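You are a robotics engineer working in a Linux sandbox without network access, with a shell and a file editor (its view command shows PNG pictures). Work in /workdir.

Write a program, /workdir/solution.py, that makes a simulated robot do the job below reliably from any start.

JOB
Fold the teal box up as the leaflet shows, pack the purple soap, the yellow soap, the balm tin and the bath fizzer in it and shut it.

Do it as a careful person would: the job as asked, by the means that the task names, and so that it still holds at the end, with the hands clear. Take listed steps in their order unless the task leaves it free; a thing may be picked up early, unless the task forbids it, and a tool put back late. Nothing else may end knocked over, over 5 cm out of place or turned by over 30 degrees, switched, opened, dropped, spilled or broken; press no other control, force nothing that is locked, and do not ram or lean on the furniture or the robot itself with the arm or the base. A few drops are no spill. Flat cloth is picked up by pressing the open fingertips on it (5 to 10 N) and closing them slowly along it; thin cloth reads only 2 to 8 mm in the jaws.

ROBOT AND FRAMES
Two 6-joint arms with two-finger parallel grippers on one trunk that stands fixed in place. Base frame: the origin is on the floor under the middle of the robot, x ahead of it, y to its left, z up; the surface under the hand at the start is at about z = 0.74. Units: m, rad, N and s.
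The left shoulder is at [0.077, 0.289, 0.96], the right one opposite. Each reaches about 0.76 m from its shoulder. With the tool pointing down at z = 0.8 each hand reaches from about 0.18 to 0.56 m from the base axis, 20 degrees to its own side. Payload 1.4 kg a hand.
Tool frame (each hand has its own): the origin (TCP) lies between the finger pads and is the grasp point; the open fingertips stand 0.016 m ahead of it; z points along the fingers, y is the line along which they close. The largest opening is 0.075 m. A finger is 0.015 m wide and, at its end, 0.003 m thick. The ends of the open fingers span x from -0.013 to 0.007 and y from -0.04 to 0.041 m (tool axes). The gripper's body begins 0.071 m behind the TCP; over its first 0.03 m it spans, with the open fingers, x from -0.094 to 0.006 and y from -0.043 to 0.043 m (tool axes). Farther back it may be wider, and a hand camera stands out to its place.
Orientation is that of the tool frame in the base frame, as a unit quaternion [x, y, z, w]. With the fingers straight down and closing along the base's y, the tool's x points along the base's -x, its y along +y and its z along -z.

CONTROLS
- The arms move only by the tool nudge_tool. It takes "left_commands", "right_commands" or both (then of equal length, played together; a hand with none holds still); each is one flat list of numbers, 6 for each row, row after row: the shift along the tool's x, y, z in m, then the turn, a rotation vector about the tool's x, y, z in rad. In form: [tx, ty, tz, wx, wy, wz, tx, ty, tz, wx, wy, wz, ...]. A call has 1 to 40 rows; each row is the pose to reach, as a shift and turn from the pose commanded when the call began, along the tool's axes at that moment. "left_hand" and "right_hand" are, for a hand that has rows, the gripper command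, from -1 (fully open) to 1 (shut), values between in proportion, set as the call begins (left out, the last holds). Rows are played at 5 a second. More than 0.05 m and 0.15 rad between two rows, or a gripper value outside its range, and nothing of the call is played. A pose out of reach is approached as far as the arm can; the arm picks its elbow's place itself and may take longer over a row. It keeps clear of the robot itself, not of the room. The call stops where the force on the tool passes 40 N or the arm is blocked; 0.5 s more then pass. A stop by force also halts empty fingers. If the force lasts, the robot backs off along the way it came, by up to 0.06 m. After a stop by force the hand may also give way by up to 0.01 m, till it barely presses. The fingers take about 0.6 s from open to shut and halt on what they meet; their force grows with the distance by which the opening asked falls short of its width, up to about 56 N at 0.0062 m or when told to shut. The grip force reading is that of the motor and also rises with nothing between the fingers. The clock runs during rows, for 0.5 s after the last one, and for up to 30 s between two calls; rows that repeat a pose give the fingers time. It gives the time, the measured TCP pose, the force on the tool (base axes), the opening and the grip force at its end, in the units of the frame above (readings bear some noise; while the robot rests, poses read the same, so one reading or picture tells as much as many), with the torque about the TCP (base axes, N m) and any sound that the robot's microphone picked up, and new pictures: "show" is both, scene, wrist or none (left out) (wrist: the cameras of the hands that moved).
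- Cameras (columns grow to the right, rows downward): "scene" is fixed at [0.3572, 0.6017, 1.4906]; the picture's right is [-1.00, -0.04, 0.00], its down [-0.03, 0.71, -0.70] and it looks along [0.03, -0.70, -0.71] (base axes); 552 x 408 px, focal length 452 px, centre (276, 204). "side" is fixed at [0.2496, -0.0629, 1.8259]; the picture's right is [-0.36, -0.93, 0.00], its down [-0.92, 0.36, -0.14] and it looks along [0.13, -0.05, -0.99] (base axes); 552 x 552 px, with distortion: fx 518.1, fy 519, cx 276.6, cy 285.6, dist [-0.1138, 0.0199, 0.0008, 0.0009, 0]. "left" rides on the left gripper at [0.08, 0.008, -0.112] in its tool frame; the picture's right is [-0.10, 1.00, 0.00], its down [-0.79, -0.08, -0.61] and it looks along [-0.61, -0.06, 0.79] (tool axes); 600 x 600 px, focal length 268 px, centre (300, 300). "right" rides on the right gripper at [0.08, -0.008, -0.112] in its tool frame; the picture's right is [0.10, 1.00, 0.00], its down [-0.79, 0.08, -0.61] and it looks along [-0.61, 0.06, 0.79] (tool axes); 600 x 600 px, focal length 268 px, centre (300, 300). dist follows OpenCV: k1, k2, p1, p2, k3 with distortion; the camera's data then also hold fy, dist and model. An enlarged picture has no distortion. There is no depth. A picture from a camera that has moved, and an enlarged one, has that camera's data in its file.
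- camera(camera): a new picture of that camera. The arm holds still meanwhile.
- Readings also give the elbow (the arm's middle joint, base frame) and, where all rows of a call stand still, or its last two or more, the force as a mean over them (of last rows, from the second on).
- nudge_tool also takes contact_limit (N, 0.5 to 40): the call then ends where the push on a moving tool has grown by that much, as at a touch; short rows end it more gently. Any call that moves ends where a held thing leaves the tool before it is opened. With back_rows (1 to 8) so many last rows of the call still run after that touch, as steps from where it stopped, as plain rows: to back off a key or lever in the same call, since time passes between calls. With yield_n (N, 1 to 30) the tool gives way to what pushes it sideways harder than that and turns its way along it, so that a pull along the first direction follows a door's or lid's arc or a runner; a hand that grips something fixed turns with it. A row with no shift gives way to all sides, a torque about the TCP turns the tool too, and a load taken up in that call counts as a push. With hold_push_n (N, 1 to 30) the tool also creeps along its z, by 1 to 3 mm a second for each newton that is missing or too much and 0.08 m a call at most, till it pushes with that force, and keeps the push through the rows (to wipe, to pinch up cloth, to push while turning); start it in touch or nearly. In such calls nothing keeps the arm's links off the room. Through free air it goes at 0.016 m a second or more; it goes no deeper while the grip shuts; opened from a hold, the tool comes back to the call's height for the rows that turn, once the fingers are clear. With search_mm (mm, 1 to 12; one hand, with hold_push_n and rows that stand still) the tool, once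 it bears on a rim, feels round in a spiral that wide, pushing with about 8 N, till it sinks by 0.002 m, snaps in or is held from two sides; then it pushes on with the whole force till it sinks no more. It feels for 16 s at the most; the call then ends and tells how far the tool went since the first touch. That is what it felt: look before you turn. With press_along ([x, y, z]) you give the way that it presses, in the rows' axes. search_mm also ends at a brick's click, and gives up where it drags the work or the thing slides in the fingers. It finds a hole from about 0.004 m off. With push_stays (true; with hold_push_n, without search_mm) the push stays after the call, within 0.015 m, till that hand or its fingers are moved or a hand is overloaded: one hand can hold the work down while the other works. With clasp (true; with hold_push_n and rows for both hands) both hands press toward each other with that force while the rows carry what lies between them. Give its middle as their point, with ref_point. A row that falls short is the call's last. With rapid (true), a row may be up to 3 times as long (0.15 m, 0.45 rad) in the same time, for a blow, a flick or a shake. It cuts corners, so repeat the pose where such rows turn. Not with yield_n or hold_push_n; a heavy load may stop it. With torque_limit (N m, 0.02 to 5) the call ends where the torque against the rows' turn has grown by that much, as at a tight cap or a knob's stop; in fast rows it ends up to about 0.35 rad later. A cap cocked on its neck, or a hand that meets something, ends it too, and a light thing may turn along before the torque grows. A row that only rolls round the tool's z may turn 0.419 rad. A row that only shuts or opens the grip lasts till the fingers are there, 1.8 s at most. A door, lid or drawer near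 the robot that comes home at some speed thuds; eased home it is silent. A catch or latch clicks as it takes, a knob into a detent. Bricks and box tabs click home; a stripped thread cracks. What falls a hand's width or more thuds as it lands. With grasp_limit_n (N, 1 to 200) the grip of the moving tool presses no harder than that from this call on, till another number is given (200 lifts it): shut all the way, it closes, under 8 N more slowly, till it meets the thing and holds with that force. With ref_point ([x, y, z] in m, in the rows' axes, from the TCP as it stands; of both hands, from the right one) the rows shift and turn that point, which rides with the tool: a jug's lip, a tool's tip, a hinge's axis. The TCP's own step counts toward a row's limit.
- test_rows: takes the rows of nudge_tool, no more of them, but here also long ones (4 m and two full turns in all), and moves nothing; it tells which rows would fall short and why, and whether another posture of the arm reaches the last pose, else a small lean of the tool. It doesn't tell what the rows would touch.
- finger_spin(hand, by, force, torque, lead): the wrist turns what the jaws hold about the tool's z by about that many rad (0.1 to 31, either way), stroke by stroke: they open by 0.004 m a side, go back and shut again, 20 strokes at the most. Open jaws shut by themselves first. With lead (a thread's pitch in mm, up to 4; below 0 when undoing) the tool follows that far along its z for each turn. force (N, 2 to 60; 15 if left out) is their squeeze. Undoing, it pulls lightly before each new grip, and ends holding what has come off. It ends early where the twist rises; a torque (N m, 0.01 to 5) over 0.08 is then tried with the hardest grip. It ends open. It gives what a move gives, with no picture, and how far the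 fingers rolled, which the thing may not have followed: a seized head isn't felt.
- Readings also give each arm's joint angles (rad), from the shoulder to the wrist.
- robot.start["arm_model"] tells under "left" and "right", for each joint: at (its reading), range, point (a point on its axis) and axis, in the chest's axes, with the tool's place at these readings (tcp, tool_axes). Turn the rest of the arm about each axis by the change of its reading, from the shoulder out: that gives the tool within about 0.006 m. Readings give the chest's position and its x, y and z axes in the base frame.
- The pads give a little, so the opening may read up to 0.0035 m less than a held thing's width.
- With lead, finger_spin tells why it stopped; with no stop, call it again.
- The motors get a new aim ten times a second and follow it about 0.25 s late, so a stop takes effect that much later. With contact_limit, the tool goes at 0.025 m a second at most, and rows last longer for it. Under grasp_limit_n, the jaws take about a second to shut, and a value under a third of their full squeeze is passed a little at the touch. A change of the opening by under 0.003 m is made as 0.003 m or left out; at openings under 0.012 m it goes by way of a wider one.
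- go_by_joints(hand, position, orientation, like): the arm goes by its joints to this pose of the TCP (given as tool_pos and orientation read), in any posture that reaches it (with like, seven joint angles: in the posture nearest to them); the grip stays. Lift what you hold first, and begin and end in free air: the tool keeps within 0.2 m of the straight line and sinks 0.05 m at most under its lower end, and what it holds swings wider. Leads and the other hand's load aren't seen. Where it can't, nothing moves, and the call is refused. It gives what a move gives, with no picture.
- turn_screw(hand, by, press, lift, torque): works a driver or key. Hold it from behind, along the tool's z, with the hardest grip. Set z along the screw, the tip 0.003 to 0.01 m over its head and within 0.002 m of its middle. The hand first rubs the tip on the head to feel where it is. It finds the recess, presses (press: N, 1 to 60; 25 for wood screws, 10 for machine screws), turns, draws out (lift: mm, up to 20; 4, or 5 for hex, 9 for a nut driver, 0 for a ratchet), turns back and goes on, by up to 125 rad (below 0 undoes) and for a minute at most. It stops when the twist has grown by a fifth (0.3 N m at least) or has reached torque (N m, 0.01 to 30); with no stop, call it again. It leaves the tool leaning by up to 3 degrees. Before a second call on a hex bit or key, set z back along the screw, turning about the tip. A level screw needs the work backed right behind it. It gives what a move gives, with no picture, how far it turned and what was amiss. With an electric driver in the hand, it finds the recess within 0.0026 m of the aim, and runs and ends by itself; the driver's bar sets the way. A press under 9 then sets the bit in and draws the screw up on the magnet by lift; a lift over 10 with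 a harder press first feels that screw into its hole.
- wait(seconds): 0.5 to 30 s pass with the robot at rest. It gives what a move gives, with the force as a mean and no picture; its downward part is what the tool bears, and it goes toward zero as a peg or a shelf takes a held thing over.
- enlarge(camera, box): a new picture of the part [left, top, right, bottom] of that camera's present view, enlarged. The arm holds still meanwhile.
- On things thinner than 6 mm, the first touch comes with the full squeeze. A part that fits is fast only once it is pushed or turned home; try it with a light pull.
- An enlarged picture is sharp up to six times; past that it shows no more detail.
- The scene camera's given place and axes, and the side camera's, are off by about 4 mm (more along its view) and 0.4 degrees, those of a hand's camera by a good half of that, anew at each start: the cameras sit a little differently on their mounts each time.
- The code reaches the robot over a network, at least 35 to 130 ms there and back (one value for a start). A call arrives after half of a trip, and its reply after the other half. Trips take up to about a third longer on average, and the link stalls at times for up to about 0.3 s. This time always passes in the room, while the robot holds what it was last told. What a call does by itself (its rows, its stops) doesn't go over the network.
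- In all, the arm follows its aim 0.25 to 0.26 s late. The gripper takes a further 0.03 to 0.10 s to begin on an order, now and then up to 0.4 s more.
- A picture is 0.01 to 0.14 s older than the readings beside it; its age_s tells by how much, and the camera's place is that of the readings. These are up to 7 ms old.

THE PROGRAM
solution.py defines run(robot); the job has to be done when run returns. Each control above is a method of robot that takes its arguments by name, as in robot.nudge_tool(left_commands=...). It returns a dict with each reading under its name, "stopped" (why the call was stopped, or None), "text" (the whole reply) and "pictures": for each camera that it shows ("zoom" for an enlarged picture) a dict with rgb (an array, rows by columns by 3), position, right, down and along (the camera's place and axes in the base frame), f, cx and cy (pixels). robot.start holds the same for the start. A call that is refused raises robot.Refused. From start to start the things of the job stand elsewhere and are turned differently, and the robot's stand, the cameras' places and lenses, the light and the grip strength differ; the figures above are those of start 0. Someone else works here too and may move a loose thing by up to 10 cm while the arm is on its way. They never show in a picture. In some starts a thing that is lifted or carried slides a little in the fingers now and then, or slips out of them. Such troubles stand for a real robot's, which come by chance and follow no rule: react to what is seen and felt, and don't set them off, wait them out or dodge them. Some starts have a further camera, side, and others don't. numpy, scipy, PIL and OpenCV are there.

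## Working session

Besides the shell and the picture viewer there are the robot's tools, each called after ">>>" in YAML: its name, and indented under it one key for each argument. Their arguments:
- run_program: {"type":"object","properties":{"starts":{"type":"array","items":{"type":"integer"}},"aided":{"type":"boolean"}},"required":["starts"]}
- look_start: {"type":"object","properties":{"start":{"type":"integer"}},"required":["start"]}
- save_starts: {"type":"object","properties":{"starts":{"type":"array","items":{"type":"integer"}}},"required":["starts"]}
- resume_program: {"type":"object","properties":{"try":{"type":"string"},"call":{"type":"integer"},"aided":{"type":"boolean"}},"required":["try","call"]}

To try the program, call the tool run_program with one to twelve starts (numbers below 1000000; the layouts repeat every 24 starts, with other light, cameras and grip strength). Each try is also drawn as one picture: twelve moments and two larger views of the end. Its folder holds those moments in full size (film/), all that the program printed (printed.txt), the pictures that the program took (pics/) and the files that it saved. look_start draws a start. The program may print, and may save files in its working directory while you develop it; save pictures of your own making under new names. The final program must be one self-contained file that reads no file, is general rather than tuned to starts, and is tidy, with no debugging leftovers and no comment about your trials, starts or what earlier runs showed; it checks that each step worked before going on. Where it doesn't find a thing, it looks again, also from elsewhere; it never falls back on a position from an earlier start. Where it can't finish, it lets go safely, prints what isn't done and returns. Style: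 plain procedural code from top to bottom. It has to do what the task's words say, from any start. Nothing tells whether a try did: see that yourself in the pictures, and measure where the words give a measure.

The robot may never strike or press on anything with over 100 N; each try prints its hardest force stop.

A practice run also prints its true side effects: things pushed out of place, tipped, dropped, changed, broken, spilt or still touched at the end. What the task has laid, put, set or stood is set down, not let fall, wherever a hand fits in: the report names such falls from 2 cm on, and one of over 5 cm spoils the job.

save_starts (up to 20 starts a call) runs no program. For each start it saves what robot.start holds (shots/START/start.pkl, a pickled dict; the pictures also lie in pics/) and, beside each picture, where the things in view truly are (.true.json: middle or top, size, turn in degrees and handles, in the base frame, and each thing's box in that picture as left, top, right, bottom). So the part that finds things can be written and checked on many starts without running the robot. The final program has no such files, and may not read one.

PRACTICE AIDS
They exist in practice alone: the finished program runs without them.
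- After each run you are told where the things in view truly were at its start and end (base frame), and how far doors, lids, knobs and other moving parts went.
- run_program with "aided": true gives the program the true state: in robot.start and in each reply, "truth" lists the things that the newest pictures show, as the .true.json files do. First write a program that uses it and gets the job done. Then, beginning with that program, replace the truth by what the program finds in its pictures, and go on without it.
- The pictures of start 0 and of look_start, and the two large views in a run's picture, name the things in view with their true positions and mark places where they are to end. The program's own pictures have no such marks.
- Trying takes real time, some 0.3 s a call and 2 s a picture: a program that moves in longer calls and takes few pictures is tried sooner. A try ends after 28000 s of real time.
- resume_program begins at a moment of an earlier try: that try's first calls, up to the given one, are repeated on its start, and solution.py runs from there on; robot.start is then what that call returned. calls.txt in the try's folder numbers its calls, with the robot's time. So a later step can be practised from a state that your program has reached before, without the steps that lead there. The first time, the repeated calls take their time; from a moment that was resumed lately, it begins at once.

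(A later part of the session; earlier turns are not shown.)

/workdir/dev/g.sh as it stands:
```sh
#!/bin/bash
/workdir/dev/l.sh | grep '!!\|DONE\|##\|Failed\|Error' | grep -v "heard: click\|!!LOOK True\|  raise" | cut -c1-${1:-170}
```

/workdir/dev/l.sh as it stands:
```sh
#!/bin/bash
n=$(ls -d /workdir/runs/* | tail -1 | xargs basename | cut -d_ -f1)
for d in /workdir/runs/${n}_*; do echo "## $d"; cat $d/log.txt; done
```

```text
truly, at the start (base frame, m): teal box middle [0.337, 0.037, 0.741], turned -92.0 degrees; purple soap middle [0.291, 0.367, 0.751], turned -171.0 degrees; teal box inside top [0.339, 0.037, 0.743], turned -92.0 degrees; yellow soap middle [0.244, -0.247, 0.751], turned -47.0 degrees; balm tin middle [0.493, 0.247, 0.75], turned -131.0 degrees; bath fizzer middle [0.365, -0.213, 0.752], turned -140.0 degrees; teal box left side middle [0.34, 0.15, 0.741], turned to 0.0 degrees (shut 90.0, open 0.0); teal box left front ear middle [0.24, 0.153, 0.741], turned to -0.0 degrees (shut 90.0, open 0.0); teal box left back ear middle [0.438, 0.147, 0.741], turned to 0.0 degrees (shut 90.0, open 0.0); teal box right front ear middle [0.234, -0.073, 0.741], turned to -0.0 degrees (shut 90.0, open 0.0); teal box right side middle [0.334, -0.076, 0.741], turned to 0.0 degrees (shut 90.0, open 0.0); teal box front wall middle [0.239, 0.04, 0.741], turned to -0.0 degrees (shut 90.0, open 0.0); teal box back wall middle [0.435, 0.034, 0.741], turned to -0.0 degrees (shut 90.0, open 0.0); teal box wall top middle [0.214, 0.041, 0.741], turned to -0.0 degrees (shut 90.0, open 0.0); teal box left lid wing middle [0.534, 0.135, 0.741], turned to 0.0 degrees (shut 90.0, open 0.0); teal box inner wall middle [0.19, 0.041, 0.741], turned to 0.0 degrees (shut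 90.0, open 0.0)
truly, at the end (base frame, m): teal box middle [0.376, -0.071, 0.741], turned 0.0 degrees; purple soap middle [0.415, -0.032, 0.754], turned 180.0 degrees; teal box inside top [0.376, -0.069, 0.743], turned 0.0 degrees; yellow soap middle [0.334, -0.088, 0.754], turned 0.0 degrees; balm tin middle [0.337, -0.034, 0.753], turned -124.0 degrees; bath fizzer middle [0.41, -0.09, 0.755], turned -153.0 degrees; teal box wall top middle [0.377, -0.145, 0.785], turned to 88.1 degrees (shut 90.0, open 0.0); teal box left front ear middle [0.312, -0.144, 0.763], turned to 89.5 degrees (shut 90.0, open 0.0); teal box left lid wing middle [0.292, -0.067, 0.768], turned to 100.1 degrees (shut 90.0, open 0.0); teal box lid middle [0.376, -0.065, 0.784], turned to 92.7 degrees (shut 90.0, open 0.0); teal box left side middle [0.285, -0.071, 0.763], turned to 89.2 degrees (shut 90.0, open 0.0); teal box lid flap middle [0.377, -0.137, 0.766], turned to 87.0 degrees (shut 90.0, open 0.0); teal box inner wall middle [0.377, -0.141, 0.764], turned to 90.9 degrees (shut 90.0, open 0.0); teal box front wall middle [0.377, -0.148, 0.763], turned to 89.3 degrees (shut 90.0, open 0.0); teal box left back ear middle [0.309, 0.002, 0.763], turned to 89.4 degrees (shut 90.0, open 0.0); teal box right front ear middle [0.441, -0.144, 0.763], turned to 89.5 degrees (shut 90.0, open 0.0)
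truly, parts that move: teal box left side turns from 90 (shut) to 0 (open) degrees: 0 at the start, 0 to 137.1 on the way, 89.2 at the end; teal box left front ear turns from 90 (shut) to 0 (open) degrees: -0 at the start, -5.7 to 141.3 on the way, 89.5 at the end; teal box left back ear turns from 90 (shut) to 0 (open) degrees: 0 at the start, -5.7 to 145.8 on the way, 89.4 at the end; teal box right front ear turns from 90 (shut) to 0 (open) degrees: -0 at the start, -2.3 to 151.7 on the way, 89.5 at the end; teal box right side turns from 90 (shut) to 0 (open) degrees: 0 at the start, 0 to 135.5 on the way, 89.2 at the end; teal box front wall turns from 90 (shut) to 0 (open) degrees: -0 at the start, -0 to 91.5 on the way, 89.3 at the end; teal box back wall turns from 90 (shut) to 0 (open) degrees: -0 at the start, -1.1 to 90.6 on the way, 88.1 at the end; teal box wall top turns from 90 (shut) to 0 (open) degrees: -0 at the start, -0 to 98.1 on the way, 88.1 at the end

start 147: the program ran to its end; ended at 970 s after 614 calls; force stops 0; side effects: none; picture: runs/163_start147/film.png
truly, at the start (base frame, m): teal box middle [0.385, 0.051, 0.741], turned -48.0 degrees; purple soap middle [0.44, 0.322, 0.751], turned -97.0 degrees; teal box inside top [0.386, 0.052, 0.743], turned -48.0 degrees; yellow soap middle [0.382, -0.248, 0.751], turned 100.0 degrees; balm tin middle [0.271, 0.351, 0.75], turned -93.0 degrees; bath fizzer middle [0.502, -0.255, 0.752], turned -157.0 degrees; teal box wall top middle [0.293, -0.032, 0.741], turned to -0.0 degrees (shut 90.0, open 0.0); teal box inner wall middle [0.275, -0.048, 0.741], turned to 0.0 degrees (shut 90.0, open 0.0); teal box right front ear middle [0.386, -0.1, 0.741], turned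 to -0.0 degrees (shut 90.0, open 0.0); teal box front wall middle [0.312, -0.015, 0.741], turned to -0.0 degrees (shut 90.0, open 0.0); teal box left back ear middle [0.381, 0.2, 0.741], turned to 0.0 degrees (shut 90.0, open 0.0); teal box right side middle [0.461, -0.033, 0.741], turned to 0.0 degrees (shut 90.0, open 0.0); teal box left side middle [0.309, 0.135, 0.741], turned to 0.0 degrees (shut 90.0, open 0.0); teal box left front ear middle [0.234, 0.067, 0.741], turned to -0.0 degrees (shut 90.0, open 0.0); teal box left lid wing middle [0.459, 0.258, 0.741], turned to 0.0 degrees (shut 90.0, open 0.0); teal box back wall middle [0.458, 0.117, 0.741], turned to -0.0 degrees (shut 90.0, open 0.0)
truly, at the end (base frame, m): teal box middle [0.375, -0.075, 0.741], turned 0.0 degrees; purple soap middle [0.414, -0.039, 0.754], turned -179.0 degrees; teal box inside top [0.375, -0.073, 0.743], turned 0.0 degrees; yellow soap middle [0.408, -0.095, 0.754], turned 180.0 degrees; balm tin middle [0.337, -0.038, 0.753], turned -121.0 degrees; bath fizzer middle [0.333, -0.093, 0.755], turned 124.0 degrees; teal box wall top middle [0.375, -0.149, 0.785], turned to 89.0 degrees (shut 90.0, open 0.0); teal box left front ear middle [0.31, -0.148, 0.763], turned to 89.5 degrees (shut 90.0, open 0.0); teal box left lid wing middle [0.291, -0.07, 0.768], turned to 98.5 degrees (shut 90.0, open 0.0); teal box lid middle [0.375, -0.068, 0.784], turned to 93.4 degrees (shut 90.0, open 0.0); teal box left side middle [0.284, -0.075, 0.763], turned to 89.2 degrees (shut 90.0, open 0.0); teal box lid flap middle [0.375, -0.14, 0.766], turned to 86.1 degrees (shut 90.0, open 0.0); teal box inner wall middle [0.375, -0.145, 0.764], turned to 90.0 degrees (shut 90.0, open 0.0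); teal box front wall middle [0.375, -0.152, 0.763], turned to 89.3 degrees (shut 90.0, open 0.0); teal box left back ear middle [0.308, -0.001, 0.763], turned to 89.3 degrees (shut 90.0, open 0.0); teal box right front ear middle [0.44, -0.149, 0.763], turned to 89.5 degrees (shut 90.0, open 0.0)
truly, parts that move: teal box wall top turns from 90 (shut) to 0 (open) degrees: -0 at the start, -0 to 99.2 on the way, 89 at the end; teal box inner wall turns from 90 (shut) to 0 (open) degrees: 0 at the start, 0 to 108.7 on the way, 90 at the end; teal box right front ear turns from 90 (shut) to 0 (open) degrees: -0 at the start, -2.4 to 153.1 on the way, 89.5 at the end; teal box front wall turns from 90 (shut) to 0 (open) degrees: -0 at the start, -0 to 89.9 on the way, 89.3 at the end; teal box left back ear turns from 90 (shut) to 0 (open) degrees: 0 at the start, -3.8 to 147.2 on the way, 89.3 at the end; teal box right side turns from 90 (shut) to 0 (open) degrees: 0 at the start, 0 to 135.5 on the way, 89.2 at the end; teal box left side turns from 90 (shut) to 0 (open) degrees: 0 at the start, 0 to 136.2 on the way, 89.2 at the end; teal box left front ear turns from 90 (shut) to 0 (open) degrees: -0 at the start, -3.8 to 143.2 on the way, 89.5 at the end

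start 148: the program ran to its end; ended at 958 s after 620 calls; force stops 0; side effects: none; picture: runs/163_start148/film.png
truly, at the start (base frame, m): teal box middle [0.456, -0.064, 0.741], turned -102.0 degrees; purple soap middle [0.367, 0.288, 0.751], turned 32.0 degrees; teal box inside top [0.458, -0.064, 0.743], turned -102.0 degrees; yellow soap middle [0.516, -0.263, 0.751], turned -139.0 degrees; balm tin middle [0.615, 0.089, 0.75], turned 100.0 degrees; bath fizzer middle [0.488, -0.423, 0.752], turned 87.0 degrees; teal box right front ear middle [0.334, -0.152, 0.741], turned to -0.0 degrees (shut 90.0, open 0.0); teal box inner wall middle [0.312, -0.032, 0.741], turned to 0.0 degrees (shut 90.0, open 0.0); teal box left front ear middle [0.383, 0.068, 0.741], turned to -0.0 degrees (shut 90.0, open 0.0); teal box wall top middle [0.336, -0.037, 0.741], turned to -0.0 degrees (shut 90.0, open 0.0); teal box front wall middle [0.36, -0.042, 0.741], turned to -0.0 degrees (shut 90.0, open 0.0); teal box right side middle [0.432, -0.174, 0.741], turned to 0.0 degrees (shut 90.0, open 0.0); teal box left side middle [0.481, 0.047, 0.741], turned to 0.0 degrees (shut 90.0, open 0.0); teal box right back ear middle [0.527, -0.195, 0.741], turned to 0.0 degrees (shut 90.0, open 0.0); teal box back wall middle [0.552, -0.085, 0.741], turned to -0.0 degrees (shut 90.0, open 0.0); teal box left back ear middle [0.576, 0.026, 0.741], turned to 0.0 degrees (shut 90.0, open 0.0)
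truly, at the end (base frame, m): teal box middle [0.376, -0.073, 0.741], turned -1.0 degrees; purple soap middle [0.416, -0.032, 0.754], turned -2.0 degrees; teal box inside top [0.376, -0.071, 0.743], turned -1.0 degrees; yellow soap middle [0.412, -0.089, 0.754], turned 180.0 degrees; balm tin middle [0.339, -0.033, 0.753], turned 121.0 degrees; bath fizzer middle [0.335, -0.089, 0.755], turned -164.0 degrees; teal box wall top middle [0.375, -0.146, 0.785], turned to 87.3 degrees (shut 90.0, open 0.0); teal box left front ear middle [0.31, -0.145, 0.763], turned to 89.5 degrees (shut 90.0, open 0.0); teal box left lid wing middle [0.292, -0.068, 0.768], turned to 100.4 degrees (shut 90.0, open 0.0); teal box lid middle [0.376, -0.067, 0.784], turned to 91.3 degrees (shut 90.0, open 0.0); teal box left side middle [0.284, -0.071, 0.763], turned to 89.1 degrees (shut 90.0, open 0.0); teal box lid flap middle [0.375, -0.139, 0.766], turned to 88.6 degrees (shut 90.0, open 0.0); teal box inner wall middle [0.375, -0.143, 0.764], turned to 91.7 degrees (shut 90.0, open 0.0); teal box front wall middle [0.375, -0.15, 0.763], turned to 89.3 degrees (shut 90.0, open 0.0); teal box left back ear middle [0.31, 0.002, 0.763], turned to 89.5 degrees (shut 90.0, open 0.0); teal box right front ear middle [0.439, -0.148, 0.763], turned to 89.5 degrees (shut 90.0, open 0.0)
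truly, parts that move: teal box right front ear turns from 90 (shut) to 0 (open) degrees: -0 at the start, -3.4 to 150.2 on the way, 89.5 at the end; teal box inner wall turns from 90 (shut) to 0 (open) degrees: 0 at the start, 0 to 108.8 on the way, 91.7 at the end; teal box left front ear turns from 90 (shut) to 0 (open) degrees: -0 at the start, -4.2 to 140.6 on the way, 89.5 at the end; teal box wall top turns from 90 (shut) to 0 (open) degrees: -0 at the start, -0 to 98.4 on the way, 87.3 at the end; teal box front wall turns from 90 (shut) to 0 (open) degrees: -0 at the start, -0 to 90.3 on the way, 89.3 at the end; teal box right side turns from 90 (shut) to 0 (open) degrees: 0 at the start, 0 to 136 on the way, 89.1 at the end; teal box left side turns from 90 (shut) to 0 (open) degrees: 0 at the start, 0 to 136.4 on the way, 89.1 at the end; teal box right back ear turns from 90 (shut) to 0 (open) degrees: 0 at the start, -3.4 to 147 on the way, 89.5 at the end

start 149: the program ran to its end; ended at 1015 s after 653 calls; force stops 0; side effects: none; picture: runs/163_start149/film.png
truly, at the start (base frame, m): teal box middle [0.311, 0.036, 0.741], turned -113.0 degrees; purple soap middle [0.261, 0.307, 0.751], turned -16.0 degrees; teal box inside top [0.313, 0.036, 0.743], turned -113.0 degrees; yellow soap middle [0.245, -0.38, 0.751], turned 60.0 degrees; balm tin middle [0.509, 0.145, 0.75], turned 39.0 degrees; bath fizzer middle [0.232, -0.254, 0.752], turned 128.0 degrees; teal box left side middle [0.356, 0.14, 0.741], turned to 0.0 degrees (shut 90.0, open 0.0); teal box left front ear middle [0.264, 0.18, 0.741], turned to -0.0 degrees (shut 90.0, open 0.0); teal box front wall middle [0.221, 0.075, 0.741], turned to -0.0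 degrees (shut 90.0, open 0.0); teal box wall top middle [0.198, 0.085, 0.741], turned to -0.0 degrees (shut 90.0, open 0.0); teal box right back ear middle [0.357, -0.106, 0.741], turned to 0.0 degrees (shut 90.0, open 0.0); teal box left back ear middle [0.446, 0.102, 0.741], turned to 0.0 degrees (shut 90.0, open 0.0); teal box inner wall middle [0.176, 0.095, 0.741], turned to 0.0 degrees (shut 90.0, open 0.0); teal box right side middle [0.267, -0.068, 0.741], turned to 0.0 degrees (shut 90.0, open 0.0); teal box back wall middle [0.402, -0.002, 0.741], turned to -0.0 degrees (shut 90.0, open 0.0); teal box right lid wing middle [0.449, -0.135, 0.741], turned to 0.0 degrees (shut 90.0, open 0.0)
truly, at the end (base frame, m): teal box middle [0.381, -0.078, 0.741], turned -1.0 degrees; purple soap middle [0.342, -0.043, 0.754], turned -1.0 degrees; teal box inside top [0.381, -0.077, 0.743], turned -1.0 degrees; yellow soap middle [0.34, -0.098, 0.754], turned -1.0 degrees; bath fizzer middle [0.415, -0.1, 0.755], turned -175.0 degrees; teal box wall top middle [0.38, -0.152, 0.785], turned to 89.7 degrees (shut 90.0, open 0.0); teal box left front ear middle [0.315, -0.151, 0.763], turned to 89.5 degrees (shut 90.0, open 0.0); teal box left lid wing middle [0.296, -0.073, 0.767], turned to 99.2 degrees (shut 90.0, open 0.0); teal box left side middle [0.289, -0.077, 0.763], turned to 89.3 degrees (shut 90.0, open 0.0); teal box lid middle [0.381, -0.071, 0.783], turned to 93.7 degrees (shut 90.0, open 0.0); teal box lid flap middle [0.38, -0.144, 0.765], turned to 85.8 degrees (shut 90.0, open 0.0); teal box inner wall middle [0.38, -0.148, 0.763], turned to 89.3 degrees (shut 90.0, open 0.0); teal box front wall middle [0.38, -0.155, 0.763], turned to 89.3 degrees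 (shut 90.0, open 0.0); teal box left back ear middle [0.314, -0.004, 0.763], turned to 89.3 degrees (shut 90.0, open 0.0); teal box right front ear middle [0.444, -0.153, 0.763], turned to 89.5 degrees (shut 90.0, open 0.0); teal box back wall middle [0.381, -0.001, 0.763], turned to 87.2 degrees (shut 90.0, open 0.0)
truly, parts that move: teal box left side turns from 90 (shut) to 0 (open) degrees: 0 at the start, 0 to 136.4 on the way, 89.3 at the end; teal box left front ear turns from 90 (shut) to 0 (open) degrees: -0 at the start, -4.1 to 144.1 on the way, 89.5 at the end; teal box front wall turns from 90 (shut) to 0 (open) degrees: -0 at the start, -0 to 92.2 on the way, 89.3 at the end; teal box wall top turns from 90 (shut) to 0 (open) degrees: -0 at the start, -0 to 99.9 on the way, 89.7 at the end; teal box right back ear turns from 90 (shut) to 0 (open) degrees: 0 at the start, -2.5 to 147.4 on the way, 89.3 at the end; teal box left back ear turns from 90 (shut) to 0 (open) degrees: 0 at the start, -4.1 to 145.7 on the way, 89.3 at the end; teal box inner wall turns from 90 (shut) to 0 (open) degrees: 0 at the start, -0.8 to 109.3 on the way, 89.3 at the end; teal box right side turns from 90 (shut) to 0 (open) degrees: 0 at the start, 0 to 135.6 on the way, 89.3 at the end

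start 150: the program ran to its end; ended at 996 s after 631 calls; force stops 0; side effects: none; picture: runs/163_start150/film.png
truly, at the start (base frame, m): teal box middle [0.436, -0.015, 0.741], turned -96.0 degrees; purple soap middle [0.405, 0.209, 0.751], turned -13.0 degrees; teal box inside top [0.438, -0.015, 0.743], turned -96.0 degrees; yellow soap middle [0.422, -0.248, 0.751], turned -63.0 degrees; balm tin middle [0.595, 0.199, 0.75], turned 30.0 degrees; bath fizzer middle [0.31, -0.252, 0.752], turned 74.0 degrees; teal box left front ear middle [0.348, 0.108, 0.741], turned to -0.0 degrees (shut 90.0, open 0.0); teal box right front ear middle [0.325, -0.117, 0.741], turned to -0.0 degrees (shut 90.0, open 0.0); teal box right side middle [0.424, -0.127, 0.741], turned to 0.0 degrees (shut 90.0, open 0.0); teal box wall top middle [0.314, -0.002, 0.741], turned to -0.0 degrees (shut 90.0, open 0.0); teal box inner wall middle [0.289, 0.001, 0.741], turned to 0.0 degrees (shut 90.0, open 0.0); teal box front wall middle [0.338, -0.004, 0.741], turned to -0.0 degrees (shut 90.0, open 0.0); teal box left side middle [0.448, 0.098, 0.741], turned to 0.0 degrees (shut 90.0, open 0.0); teal box right back ear middle [0.521, -0.137, 0.741], turned to 0.0 degrees (shut 90.0, open 0.0); teal box left back ear middle [0.545, 0.087, 0.741], turned to 0.0 degrees (shut 90.0, open 0.0); teal box back wall middle [0.534, -0.025, 0.741], turned to -0.0 degrees (shut 90.0, open 0.0)
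truly, at the end (base frame, m): teal box middle [0.374, -0.072, 0.741], turned 0.0 degrees; teal box inside top [0.374, -0.07, 0.743], turned 0.0 degrees; yellow soap middle [0.411, -0.089, 0.754], turned 1.0 degrees; balm tin middle [0.334, -0.033, 0.753], turned 48.0 degrees; bath fizzer middle [0.334, -0.091, 0.755], turned 73.0 degrees; teal box wall top middle [0.374, -0.145, 0.785], turned to 88.8 degrees (shut 90.0, open 0.0); teal box left front ear middle [0.31, -0.145, 0.763], turned to 89.5 degrees (shut 90.0, open 0.0); teal box left lid wing middle [0.29, -0.068, 0.768], turned to 100.9 degrees (shut 90.0, open 0.0); teal box lid middle [0.374, -0.065, 0.784], turned to 93.1 degrees (shut 90.0, open 0.0); teal box lid flap middle [0.374, -0.137, 0.766], turned to 86.4 degrees (shut 90.0, open 0.0); teal box left side middle [0.282, -0.072, 0.763], turned to 89.2 degrees (shut 90.0, open 0.0); teal box inner wall middle [0.374, -0.142, 0.764], turned to 90.3 degrees (shut 90.0, open 0.0); teal box front wall middle [0.374, -0.149, 0.763], turned to 89.3 degrees (shut 90.0, open 0.0); teal box left back ear middle [0.306, 0.001, 0.763], turned to 89.3 degrees (shut 90.0, open 0.0); teal box right front ear middle [0.439, -0.145, 0.763], turned to 89.5 degrees (shut 90.0, open 0.0); teal box back wall middle [0.374, 0.006, 0.763], turned to 87.3 degrees (shut 90.0, open 0.0)
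truly, parts that move: teal box left front ear turns from 90 (shut) to 0 (open) degrees: -0 at the start, -4.8 to 139.9 on the way, 89.5 at the end; teal box right front ear turns from 90 (shut) to 0 (open) degrees: -0 at the start, -1.6 to 149.1 on the way, 89.5 at the end; teal box right side turns from 90 (shut) to 0 (open) degrees: 0 at the start, 0 to 135.1 on the way, 89.1 at the end; teal box wall top turns from 90 (shut) to 0 (open) degrees: -0 at the start, -0 to 100 on the way, 88.8 at the end; teal box inner wall turns from 90 (shut) to 0 (open) degrees: 0 at the start, 0 to 110.9 on the way, 90.3 at the end; teal box front wall turns from 90 (shut) to 0 (open) degrees: -0 at the start, -0 to 90.3 on the way, 89.3 at the end; teal box left side turns from 90 (shut) to 0 (open) degrees: 0 at the start, 0 to 136.7 on the way, 89.2 at the end; teal box right back ear turns from 90 (shut) to 0 (open) degrees: 0 at the start, -1.6 to 146.3 on the way, 89.3 at the end

start 151: the program ran to its end; ended at 1052 s after 642 calls; force stops 0; side effects: none; picture: runs/163_start151/film.png
truly, at the start (base frame, m): teal box middle [0.338, -0.02, 0.741], turned -121.0 degrees; purple soap middle [0.295, 0.186, 0.751], turned -87.0 degrees; teal box inside top [0.339, -0.021, 0.743], turned -121.0 degrees; yellow soap middle [0.467, -0.314, 0.751], turned 113.0 degrees; balm tin middle [0.441, 0.221, 0.75], turned -100.0 degrees; bath fizzer middle [0.371, -0.275, 0.752], turned 64.0 degrees; teal box right back ear middle [0.363, -0.167, 0.741], turned to 0.0 degrees (shut 90.0, open 0.0); teal box right lid wing middle [0.451, -0.209, 0.741], turned to 0.0 degrees (shut 90.0, open 0.0); teal box left front ear middle [0.31, 0.128, 0.741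], turned to -0.0 degrees (shut 90.0, open 0.0); teal box right side middle [0.279, -0.117, 0.741], turned to 0.0 degrees (shut 90.0, open 0.0)
truly, at the end (base frame, m): teal box middle [0.376, -0.078, 0.741], turned -1.0 degrees; purple soap middle [0.412, -0.038, 0.754], turned -2.0 degrees; teal box inside top [0.376, -0.076, 0.743], turned -1.0 degrees; yellow soap middle [0.335, -0.095, 0.754], turned 178.0 degrees; balm tin middle [0.334, -0.04, 0.753], turned -75.0 degrees; bath fizzer middle [0.41, -0.094, 0.755], turned 56.0 degrees; teal box wall top middle [0.374, -0.151, 0.785], turned to 89.8 degrees (shut 90.0, open 0.0); teal box left front ear middle [0.31, -0.15, 0.763], turned to 89.5 degrees (shut 90.0, open 0.0); teal box left lid wing middle [0.291, -0.072, 0.768], turned to 97.6 degrees (shut 90.0, open 0.0); teal box lid middle [0.376, -0.071, 0.784], turned to 93.2 degrees (shut 90.0, open 0.0); teal box left side middle [0.284, -0.076, 0.763], turned to 89.3 degrees (shut 90.0, open 0.0); teal box lid flap middle [0.375, -0.143, 0.766], turned to 86.2 degrees (shut 90.0, open 0.0); teal box inner wall middle [0.375, -0.148, 0.763], turned to 89.3 degrees (shut 90.0, open 0.0); teal box front wall middle [0.374, -0.155, 0.763], turned to 89.3 degrees (shut 90.0, open 0.0); teal box left back ear middle [0.309, -0.003, 0.763], turned to 89.3 degrees (shut 90.0, open 0.0); teal box right front ear middle [0.439, -0.152, 0.763], turned to 89.5 degrees (shut 90.0, open 0.0)
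truly, parts that move: teal box right back ear turns from 90 (shut) to 0 (open) degrees: 0 at the start, -3.2 to 147.4 on the way, 89.3 at the end; teal box right lid wing turns from 90 (shut) to 0 (open) degrees: 0 at the start, 0 to 169.8 on the way, 99.7 at the end; teal box left front ear turns from 90 (shut) to 0 (open) degrees: -0 at the start, -5.1 to 142.3 on the way, 89.5 at the end; teal box right side turns from 90 (shut) to 0 (open) degrees: 0 at the start, 0 to 135.9 on the way, 89.3 at the end; teal box wall top turns from 90 (shut) to 0 (open) degrees: -0 at the start, -0 to 99.4 on the way, 89.8 at the end; teal box front wall turns from 90 (shut) to 0 (open) degrees: -0 at the start, -0 to 89.9 on the way, 89.3 at the end; teal box left side turns from 90 (shut) to 0 (open) degrees: 0 at the start, 0 to 136.8 on the way, 89.3 at the end; teal box inner wall turns from 90 (shut) to 0 (open) degrees: 0 at the start, 0 to 108.2 on the way, 89.3 at the end

start 152: the program ran to its end; ended at 908 s after 585 calls; force stops 0; side effects: none; picture: runs/163_start152/film.png
truly, at the start (base frame, m): teal box middle [0.383, 0.05, 0.741], turned -90.0 degrees; purple soap middle [0.28, 0.381, 0.751], turned 131.0 degrees; teal box inside top [0.385, 0.05, 0.743], turned -90.0 degrees; yellow soap middle [0.314, -0.124, 0.751], turned 79.0 degrees; balm tin middle [0.337, 0.262, 0.75], turned 87.0 degrees; bath fizzer middle [0.252, -0.205, 0.752], turned 98.0 degrees; teal box left side middle [0.383, 0.163, 0.741], turned to 0.0 degrees (shut 90.0, open 0.0); teal box left front ear middle [0.283, 0.163, 0.741], turned to -0.0 degrees (shut 90.0, open 0.0); teal box left back ear middle [0.481, 0.163, 0.741], turned to 0.0 degrees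 (shut 90.0, open 0.0); teal box right front ear middle [0.283, -0.063, 0.741], turned to -0.0 degrees (shut 90.0, open 0.0); teal box front wall middle [0.285, 0.05, 0.741], turned to -0.0 degrees (shut 90.0, open 0.0); teal box wall top middle [0.26, 0.05, 0.741], turned to -0.0 degrees (shut 90.0, open 0.0); teal box inner wall middle [0.236, 0.05, 0.741], turned to 0.0 degrees (shut 90.0, open 0.0); teal box right side middle [0.383, -0.063, 0.741], turned to 0.0 degrees (shut 90.0, open 0.0); teal box back wall middle [0.482, 0.05, 0.741], turned to -0.0 degrees (shut 90.0, open 0.0); teal box left lid wing middle [0.577, 0.153, 0.741], turned to 0.0 degrees (shut 90.0, open 0.0)
truly, at the end (base frame, m): teal box middle [0.375, -0.077, 0.741], turned -1.0 degrees; purple soap middle [0.337, -0.043, 0.754], turned 179.0 degrees; teal box inside top [0.375, -0.076, 0.743], turned -1.0 degrees; yellow soap middle [0.412, -0.098, 0.754], turned 0.0 degrees; bath fizzer middle [0.334, -0.097, 0.755], turned 52.0 degrees; teal box wall top middle [0.374, -0.151, 0.785], turned to 88.6 degrees (shut 90.0, open 0.0); teal box left lid wing middle [0.291, -0.071, 0.767], turned to 99.1 degrees (shut 90.0, open 0.0); teal box lid middle [0.375, -0.07, 0.784], turned to 93.5 degrees (shut 90.0, open 0.0); teal box left side middle [0.284, -0.076, 0.763], turned to 89.2 degrees (shut 90.0, open 0.0); teal box lid flap middle [0.374, -0.142, 0.766], turned to 86.0 degrees (shut 90.0, open 0.0); teal box inner wall middle [0.374, -0.147, 0.764], turned to 90.4 degrees (shut 90.0, open 0.0); teal box front wall middle [0.374, -0.154, 0.763], turned to 89.3 degrees (shut 90.0, open 0.0); teal box left back ear middle [0.309, -0.003, 0.763], turned to 89.3 degrees (shut 90.0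, open 0.0); teal box right front ear middle [0.439, -0.152, 0.763], turned to 89.5 degrees (shut 90.0, open 0.0); teal box back wall middle [0.377, 0.0, 0.763], turned to 87.2 degrees (shut 90.0, open 0.0); teal box right lid wing middle [0.459, -0.074, 0.768], turned to 101.0 degrees (shut 90.0, open 0.0)
truly, parts that move: teal box left side turns from 90 (shut) to 0 (open) degrees: 0 at the start, 0 to 136.5 on the way, 89.2 at the end; teal box left front ear turns from 90 (shut) to 0 (open) degrees: -0 at the start, -4.5 to 140.2 on the way, 89.5 at the end; teal box left back ear turns from 90 (shut) to 0 (open) degrees: 0 at the start, -4.5 to 148.6 on the way, 89.3 at the end; teal box right front ear turns from 90 (shut) to 0 (open) degrees: -0 at the start, -2.3 to 154.2 on the way, 89.5 at the end; teal box front wall turns from 90 (shut) to 0 (open) degrees: -0 at the start, -0 to 91.3 on the way, 89.3 at the end; teal box wall top turns from 90 (shut) to 0 (open) degrees: -0 at the start, -0 to 98.7 on the way, 88.6 at the end; teal box inner wall turns from 90 (shut) to 0 (open) degrees: 0 at the start, 0 to 109.1 on the way, 90.4 at the end; teal box right side turns from 90 (shut) to 0 (open) degrees: 0 at the start, 0 to 135.5 on the way, 89.2 at the end

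start 153: the program ran to its end; ended at 1012 s after 630 calls; force stops 0; side effects: none; picture: runs/163_start153/film.png
truly, at the start (base frame, m): teal box middle [0.341, 0.027, 0.741], turned -99.0 degrees; purple soap middle [0.293, 0.328, 0.751], turned -101.0 degrees; teal box inside top [0.343, 0.027, 0.743], turned -99.0 degrees; yellow soap middle [0.368, -0.214, 0.751], turned -84.0 degrees; balm tin middle [0.311, 0.23, 0.75], turned -78.0 degrees; bath fizzer middle [0.491, -0.164, 0.752], turned 17.0 degrees; teal box left side middle [0.36, 0.139, 0.741], turned to 0.0 degrees (shut 90.0, open 0.0); teal box left front ear middle [0.261, 0.155, 0.741], turned to -0.0 degrees (shut 90.0, open 0.0); teal box left back ear middle [0.456, 0.122, 0.741], turned to 0.0 degrees (shut 90.0, open 0.0); teal box front wall middle [0.244, 0.043, 0.741], turned to -0.0 degrees (shut 90.0, open 0.0); teal box wall top middle [0.22, 0.047, 0.741], turned to -0.0 degrees (shut 90.0, open 0.0); teal box inner wall middle [0.196, 0.051, 0.741], turned to 0.0 degrees (shut 90.0, open 0.0); teal box back wall middle [0.438, 0.011, 0.741], turned to -0.0 degrees (shut 90.0, open 0.0); teal box left lid wing middle [0.55, 0.097, 0.741], turned to 0.0 degrees (shut 90.0, open 0.0); teal box lid middle [0.53, -0.004, 0.741], turned to 0.0 degrees (shut 90.0, open 0.0); teal box right side middle [0.323, -0.085, 0.741], turned to 0.0 degrees (shut 90.0, open 0.0)
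truly, at the end (base frame, m): teal box middle [0.375, -0.074, 0.741], turned -1.0 degrees; purple soap middle [0.336, -0.04, 0.754], turned 179.0 degrees; teal box inside top [0.375, -0.072, 0.743], turned -1.0 degrees; yellow soap middle [0.336, -0.093, 0.754], turned 179.0 degrees; balm tin middle [0.414, -0.037, 0.753], turned -47.0 degrees; bath fizzer middle [0.41, -0.094, 0.755], turned -76.0 degrees; teal box wall top middle [0.374, -0.147, 0.785], turned to 89.5 degrees (shut 90.0, open 0.0); teal box left front ear middle [0.309, -0.146, 0.763], turned to 89.5 degrees (shut 90.0, open 0.0); teal box lid middle [0.375, -0.066, 0.784], turned to 93.2 degrees (shut 90.0, open 0.0); teal box left lid wing middle [0.29, -0.068, 0.768], turned to 97.9 degrees (shut 90.0, open 0.0); teal box lid flap middle [0.374, -0.139, 0.767], turned to 86.3 degrees (shut 90.0, open 0.0); teal box left side middle [0.283, -0.072, 0.763], turned to 89.2 degrees (shut 90.0, open 0.0); teal box inner wall middle [0.374, -0.143, 0.763], turned to 89.6 degrees (shut 90.0, open 0.0); teal box front wall middle [0.374, -0.15, 0.763], turned to 89.3 degrees (shut 90.0, open 0.0); teal box left back ear middle [0.308, 0.001, 0.763], turned to 89.3 degrees (shut 90.0, open 0.0); teal box right front ear middle [0.439, -0.148, 0.763], turned to 89.5 degrees (shut 90.0, open 0.0)
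truly, parts that move: teal box left side turns from 90 (shut) to 0 (open) degrees: 0 at the start, 0 to 136.2 on the way, 89.2 at the end; teal box left front ear turns from 90 (shut) to 0 (open) degrees: -0 at the start, -3.9 to 142.2 on the way, 89.5 at the end; teal box left back ear turns from 90 (shut) to 0 (open) degrees: 0 at the start, -3.9 to 145.6 on the way, 89.3 at the end; teal box front wall turns from 90 (shut) to 0 (open) degrees: -0 at the start, -0 to 89.9 on the way, 89.3 at the end; teal box wall top turns from 90 (shut) to 0 (open) degrees: -0 at the start, -0 to 99.6 on the way, 89.5 at the end; teal box inner wall turns from 90 (shut) to 0 (open) degrees: 0 at the start, 0 to 109.9 on the way, 89.6 at the end; teal box back wall turns from 90 (shut) to 0 (open) degrees: -0 at the start, -1.1 to 90.7 on the way, 87.1 at the end; teal box left lid wing turns from 90 (shut) to 0 (open) degrees: 0 at the start, 0 to 167.1 on the way, 97.9 at the end

start 154: the program ran to its end; ended at 987 s after 621 calls; force stops 0; side effects: none; picture: runs/163_start154/film.png
truly, at the start (base frame, m): teal box middle [0.43, 0.084, 0.741], turned -94.0 degrees; purple soap middle [0.534, 0.324, 0.751], turned -108.0 degrees; teal box inside top [0.431, 0.084, 0.743], turned -94.0 degrees; yellow soap middle [0.508, -0.258, 0.751], turned 133.0 degrees; balm tin middle [0.377, 0.331, 0.75], turned -15.0 degrees; bath fizzer middle [0.49, -0.114, 0.752], turned 73.0 degrees; teal box right front ear middle [0.322, -0.022, 0.741], turned to -0.0 degrees (shut 90.0, open 0.0); teal box right side middle [0.422, -0.029, 0.741], turned to 0.0 degrees (shut 90.0, open 0.0); teal box left front ear middle [0.337, 0.203, 0.741], turned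 to -0.0 degrees (shut 90.0, open 0.0); teal box left side middle [0.437, 0.197, 0.741], turned to 0.0 degrees (shut 90.0, open 0.0); teal box front wall middle [0.332, 0.091, 0.741], turned to -0.0 degrees (shut 90.0, open 0.0); teal box wall top middle [0.307, 0.092, 0.741], turned to -0.0 degrees (shut 90.0, open 0.0); teal box inner wall middle [0.282, 0.094, 0.741], turned to 0.0 degrees (shut 90.0, open 0.0); teal box right back ear middle [0.52, -0.035, 0.741], turned to 0.0 degrees (shut 90.0, open 0.0); teal box left back ear middle [0.535, 0.19, 0.741], turned to 0.0 degrees (shut 90.0, open 0.0); teal box back wall middle [0.528, 0.077, 0.741], turned to -0.0 degrees (shut 90.0, open 0.0)
truly, at the end (base frame, m): teal box middle [0.379, -0.08, 0.741], turned 0.0 degrees; purple soap middle [0.418, -0.042, 0.754], turned 180.0 degrees; teal box inside top [0.379, -0.078, 0.743], turned 0.0 degrees; yellow soap middle [0.34, -0.098, 0.754], turned 180.0 degrees; teal box wall top middle [0.379, -0.153, 0.784], turned to 90.9 degrees (shut 90.0, open 0.0); teal box left front ear middle [0.315, -0.153, 0.763], turned to 89.5 degrees (shut 90.0, open 0.0); teal box left lid wing middle [0.295, -0.075, 0.767], turned to 98.8 degrees (shut 90.0, open 0.0); teal box left side middle [0.288, -0.08, 0.763], turned to 89.3 degrees (shut 90.0, open 0.0); teal box lid middle [0.379, -0.073, 0.784], turned to 93.6 degrees (shut 90.0, open 0.0); teal box lid flap middle [0.379, -0.145, 0.765], turned to 85.9 degrees (shut 90.0, open 0.0); teal box inner wall middle [0.379, -0.149, 0.763], turned to 88.2 degrees (shut 90.0, open 0.0); teal box front wall middle [0.379, -0.156, 0.763], turned to 89.3 degrees (shut 90.0, open 0.0); teal box left back ear middle [0.312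, -0.006, 0.763], turned to 89.3 degrees (shut 90.0, open 0.0); teal box right front ear middle [0.444, -0.153, 0.763], turned to 89.5 degrees (shut 90.0, open 0.0); teal box back wall middle [0.379, -0.002, 0.763], turned to 87.2 degrees (shut 90.0, open 0.0); teal box right lid wing middle [0.463, -0.075, 0.767], turned to 101.2 degrees (shut 90.0, open 0.0)
truly, parts that move: teal box right front ear turns from 90 (shut) to 0 (open) degrees: -0 at the start, -5.4 to 151.8 on the way, 89.5 at the end; teal box right side turns from 90 (shut) to 0 (open) degrees: 0 at the start, 0 to 137 on the way, 89.3 at the end; teal box left front ear turns from 90 (shut) to 0 (open) degrees: -0 at the start, -5.4 to 142.3 on the way, 89.5 at the end; teal box left side turns from 90 (shut) to 0 (open) degrees: 0 at the start, 0 to 137 on the way, 89.3 at the end; teal box front wall turns from 90 (shut) to 0 (open) degrees: -0 at the start, -0 to 89.6 on the way, 89.3 at the end; teal box wall top turns from 90 (shut) to 0 (open) degrees: -0 at the start, -0 to 98 on the way, 90.9 at the end; teal box inner wall turns from 90 (shut) to 0 (open) degrees: 0 at the start, 0 to 101.7 on the way, 88.2 at the end; teal box right back ear turns from 90 (shut) to 0 (open) degrees: 0 at the start, -5.4 to 146.7 on the way, 89.3 at the end
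```

```bash
cd /workdir && dev/g.sh
```

```text
## /workdir/runs/163_start143
121 !!DRIFT right 5.4 1.4
318 !!DRIFT right 5.8 1.1
790 !!FAILED fold_flap ['left wing'] the left wing does not stay in
1037 DONE
## /workdir/runs/163_start144
700 !!FAILED fold_flap ['right wing'] the right wing does not go over
827 !!FAILED fold_flap ['left wing'] the left wing does not stay in
1053 DONE
## /workdir/runs/163_start145
72 !!FAILED park ['bath fizzer'] the bath fizzer is not where it was seen
662 !!FAILED fold_flap ['right wing'] the right wing does not come up
698 !!FAILED fold_flap ['right wing'] the right wing does not go over
839 !!FAILED fold_flap ['left wing'] the left wing does not stay in
1052 DONE
## /workdir/runs/163_start146
725 !!FAILED fold_flap ['left wing'] the left wing does not stay in
946 DONE
## /workdir/runs/163_start147
666 !!FAILED fold_flap ['right wing'] the right wing does not stay in
970 DONE
## /workdir/runs/163_start148
466 !!DRIFT left 5.1 0.9
468 !!DRIFT left 5.1 0.9
958 DONE
## /workdir/runs/163_start149
494 !!FAILED lock_front [] the inner wall is not between the fingers
809 !!FAILED fold_flap ['left wing'] the left wing does not stay in
1015 DONE
## /workdir/runs/163_start150
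95 !!FAILED park ['balm tin'] the balm tin is not where it was seen
768 !!FAILED fold_flap ['left wing'] the left wing does not stay in
995 DONE
## /workdir/runs/163_start151
3 !!DRIFT right 5.8 0.9
34 !!FAILED park ['yellow soap'] the yellow soap is not where it was seen
774 !!FAILED fold_flap ['left wing'] the left wing does not come up
822 !!FAILED fold_flap ['left wing'] the left wing does not stay in
1052 DONE
## /workdir/runs/163_start152
908 DONE
## /workdir/runs/163_start153
617 !!DRIFT right 6.6 1.0
618 !!DRIFT right 6.6 1.0
664 !!FAILED fold_flap ['right wing'] the right wing does not go over
788 !!FAILED fold_flap ['left wing'] the left wing does not stay in
1011 DONE
## /workdir/runs/163_start154
597 !!FAILED pack ['bath fizzer'] the bath fizzer is not where it was seen
667 !!LIMIT left joint 4 -0.9 call 434 fold_over
778 !!FAILED fold_flap ['left wing'] the left wing does not stay in
963 !!DRIFT left 5.2 0.2
987 DONE
```

```bash
cd /workdir && for s in 146 148 144; do echo "# $s"; awk '/checkpoint packed/{f=1} /squeezed tuck/{f=0} f' runs/163_start$s/log.txt | grep -v "found\|creased\|squeezed\|rolled" | sed 's/ None//; s/  */ /g' | cut -c1-120; done; echo; awk '/checkpoint crease_top/{f=1} /checkpoint lock_front/{f=0} f' runs/163_start149/log.txt | sed 's/ None//; s/  */ /g' | cut -c1-150
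```

```text
# 146
588 == checkpoint packed call 390
627 at edge right wing [-0.0047 -0.0009] [-3.9 -0.3 -1.5]
630 lifted [0.0049 0.0251] [-6.3 -0.7 0.1]
631 pushed 5.0 [0.0047 0.0249] [-5.7 -0.8 -0.7]
632 pushed 6.0 [0.0024 0.0247] [-6.5 -0.7 -0.7]
632 pushed 7.0 [-0.009 0.0237] [-6.3 -0.6 -0.8]
634 far [-0.0244 0.0045] [-1.7 -0.1 -4.1]
644 set right wing True 107.324 [ 0.3662 -0.0602 1.6206]
653 drag right [ 0.3697 -0.1367 0.7833] 33.204
661 gripped 0.009
703 at edge left wing [-0.0025 -0.0008] [ 4. 0.1 -1.3]
707 lifted [0.0051 0.0256] [ 7.2 0.3 -1.2]
708 pushed 5.0 [0.0039 0.0235] [ 7. 0.5 -3. ]
708 pushed 6.0 [0.0013 0.0237] [ 7.3 0. -1.1]
709 pushed 7.0 [-0.006 0.0233] [ 6.8 -0.4 0.5]
710 pushed 8.0 [-0.0252 0.0269] [ 4.6 -0.9 2. ]
712 far [-0.0348 0.003 ] [-0.4 -0.2 0.9]
721 set left wing True 62.369 [ 0.3799 -0.0666 1.5827]
725 !!FAILED fold_flap ['left wing'] the left wing does not stay in
747 pushed 2.0 [0.0018 0.021 ] [ 2.6 -0. -0.8]
748 pushed 3.0 [-0.0016 0.0211] [ 3.2 -0.1 -0.6]
749 pushed 4.0 [-0.0055 0.0206] [ 4. -0.2 -0.3]
750 pushed 5.0 [-0.0111 0.0218] [ 4.5 -0.4 0.5]
751 far [-0.0225 0.0052] [ 1.4 0.1 -3.3]
760 set left wing True 105.983 [ 0.3804 -0.0665 1.5812]
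# 148
626 == checkpoint packed call 415
666 at edge right wing [-0.0029 -0.0007] [-3.8 -0.3 -1.7]
670 lifted [0.0058 0.0248] [-6.1 -0.5 -0. ]
670 pushed 5.0 [0.0047 0.0243] [-5.6 -0.5 -0.8]
671 pushed 6.0 [0.0031 0.0241] [-6.6 -0.4 -0.6]
672 pushed 7.0 [-0.0087 0.0234] [-6.2 -0.3 -0.5]
674 far [-0.025 0.0041] [-1.5 -0.2 -4.6]
683 set right wing True 106.919 [ 0.3637 -0.0629 1.5969]
693 drag right [ 0.3661 -0.141 0.7833] 33.193
700 gripped 0.009
743 at edge left wing [-0.0029 0.0007] [ 4.3 0.2 -3. ]
746 lifted [0.0052 0.0259] [ 7.9 -0. -2.7]
747 pushed 5.0 [0.0037 0.0234] [ 7.1 0. -3. ]
748 pushed 6.0 [0.0009 0.0239] [ 7.4 -0.2 -2.1]
748 pushed 7.0 [-0.0073 0.0236] [ 6.7 -0.5 0.3]
751 far [-0.0222 0.0046] [ 2.1 -0. -5.5]
760 set left wing True 106.841 [ 0.3838 -0.0666 1.5464]
767 drag right [ 0.3819 -0.144 0.7833] 33.522
775 gripped 0.009
# 144
651 == checkpoint packed call 401
693 at edge right wing [-0.0041 -0.001 ] [-3.6 -0.4 -1.8]
697 lifted [0.009 0.0239] [-6.5 -0.5 0.6]
698 pushed 5.0 [0.0049 0.0221] [-5.7 -0.3 0.2]
699 pushed 6.0 [0.0034 0.0218] [-6.7 -0.2 0.6]
699 pushed 7.0 [-0.0045 0.0221] [-6.7 -0.3 -0. ]
700 pushed 8.0 [-0.0538 0.0217] [-2.7 -0. -0.1]
700 !!FAILED fold_flap ['right wing'] the right wing does not go over
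730 pushed 2.0 [0.0007 0.0172] [-2.2 0.2 1.3]
731 pushed 3.0 [-0.0033 0.0181] [-3.3 0.3 1.4]
732 pushed 4.0 [-0.0107 0.0209] [-3.9 0. 0.2]
733 far [-0.0235 0.0044] [-1.2 -0.1 -3.8]
742 set right wing True 106.604 [ 0.3649 -0.06 1.5873]
752 drag right [ 0.3661 -0.138 0.7833] 33.219
760 gripped 0.009
806 at edge left wing [-0.002 -0.0006] [ 3.8 0.2 -0.5]
809 lifted [0.0053 0.0237] [6.7 0.2 0.7]
810 pushed 5.0 [0.0047 0.0216] [ 6.5 0.3 -0.8]
811 pushed 6.0 [0.003 0.0219] [6.9 0.2 0.6]
811 pushed 7.0 [-0.0026 0.0225] [ 6.6 -0.1 2. ]
812 pushed 8.0 [-0.0136 0.023 ] [ 6.5 -0.4 1.6]
815 far [-0.0255 0.0019] [ 0.1 -0.2 -0.8]
824 set left wing True 64.969 [ 0.3812 -0.0675 1.5805]
827 !!FAILED fold_flap ['left wing'] the left wing does not stay in
851 pushed 2.0 [0.0009 0.0205] [ 1.8 -0.1 0.8]
852 pushed 3.0 [-0.0026 0.0201] [ 2.9 -0.3 1.1]
852 pushed 4.0 [-0.0063 0.0209] [ 3.6 -0.2 1.3]
853 pushed 5.0 [-0.0106 0.0215] [ 4. -0.5 2.1]
855 far [-0.0214 0.0056] [ 1.7 -0.2 -4.1]
864 set left wing True 106.381 [ 0.381 -0.0676 1.5782]

458 == checkpoint crease_top call 291
459 found [ 0.369 -0.0594 1.59 ] {'front': 15, 'top': 45, 'inner': 13}
467 up 0.05 [0.007 0.0477] [ 0.1 3.6 -0.7]
470 over 0.05 [-0.0305 0.0558] [-0.3 2.1 -2.1]
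474 flat 0.05 [-0.0309 0.0405] [-0.3 -1.4 -9.9]
476 eased 0.05 [-0.0327 0.0464] [ 0.1 0.2 -1.3]
478 bent 0.05 [-0.032 0.0305] [ -0.6 -2.2 -12.2]
481 eased 0.05 [-0.0344 0.0494] [ 0.1 0. -1.2]
483 bent 0.05 [-0.0107 0.002 ] [-0.1 0.1 1. ]
489 down 0.05 [-0.0276 0. ] [-0.5 -3. -8.1]
494 pinched 0.002 [-0.0052 0.0165] [ 0.5 0.9 -5.4]
494 !!FAILED lock_front [] the inner wall is not between the fingers
503 found [ 0.3687 -0.0397 1.5932] {'front': 45, 'top': 20, 'inner': 24}
510 up 0.05 [-0.0001 0.0471] [0.1 1.8 0. ]
514 over 0.05 [-0.0274 0.0569] [-0.2 3.3 -3. ]
518 flat 0.05 [-0.029 0.0447] [ -0.5 -0.7 -12. ]
520 eased 0.05 [-0.0304 0.0474] [-0.2 0.8 -2.1]
522 bent 0.05 [-0.0262 0.0117] [-0.9 -2.4 -3.8]
526 down 0.05 [-0.0303 -0.0001] [ 0.3 -3.5 -8.1]
531 pinched 0.009 [-0.0093 0.0066] [ 0.1 -0.1 -0.7]
536 ('seat', 16.9) 0.009 [-0.0076 -0.0005] [ -0.8 -0. -17.3]
542 pinched 0.009 [-0.0082 0.0107] [ 0.1 -0.2 0.9]
544 !! 346 heard: click, click
547 ('seat', 15.6) 0.009 [-0.0072 -0.0003] [ -0.9 -0.3 -15.3]
558 pressed 0.0 [-0.0043 0.042 ] [ -0.8 0.4 -22.4]
566 pressed 0.0 [-0.0066 0.0395] [ -0.8 0.2 -21.1]
572 found [ 0.3649 -0.0426 1.5922] {'front': 90}
```

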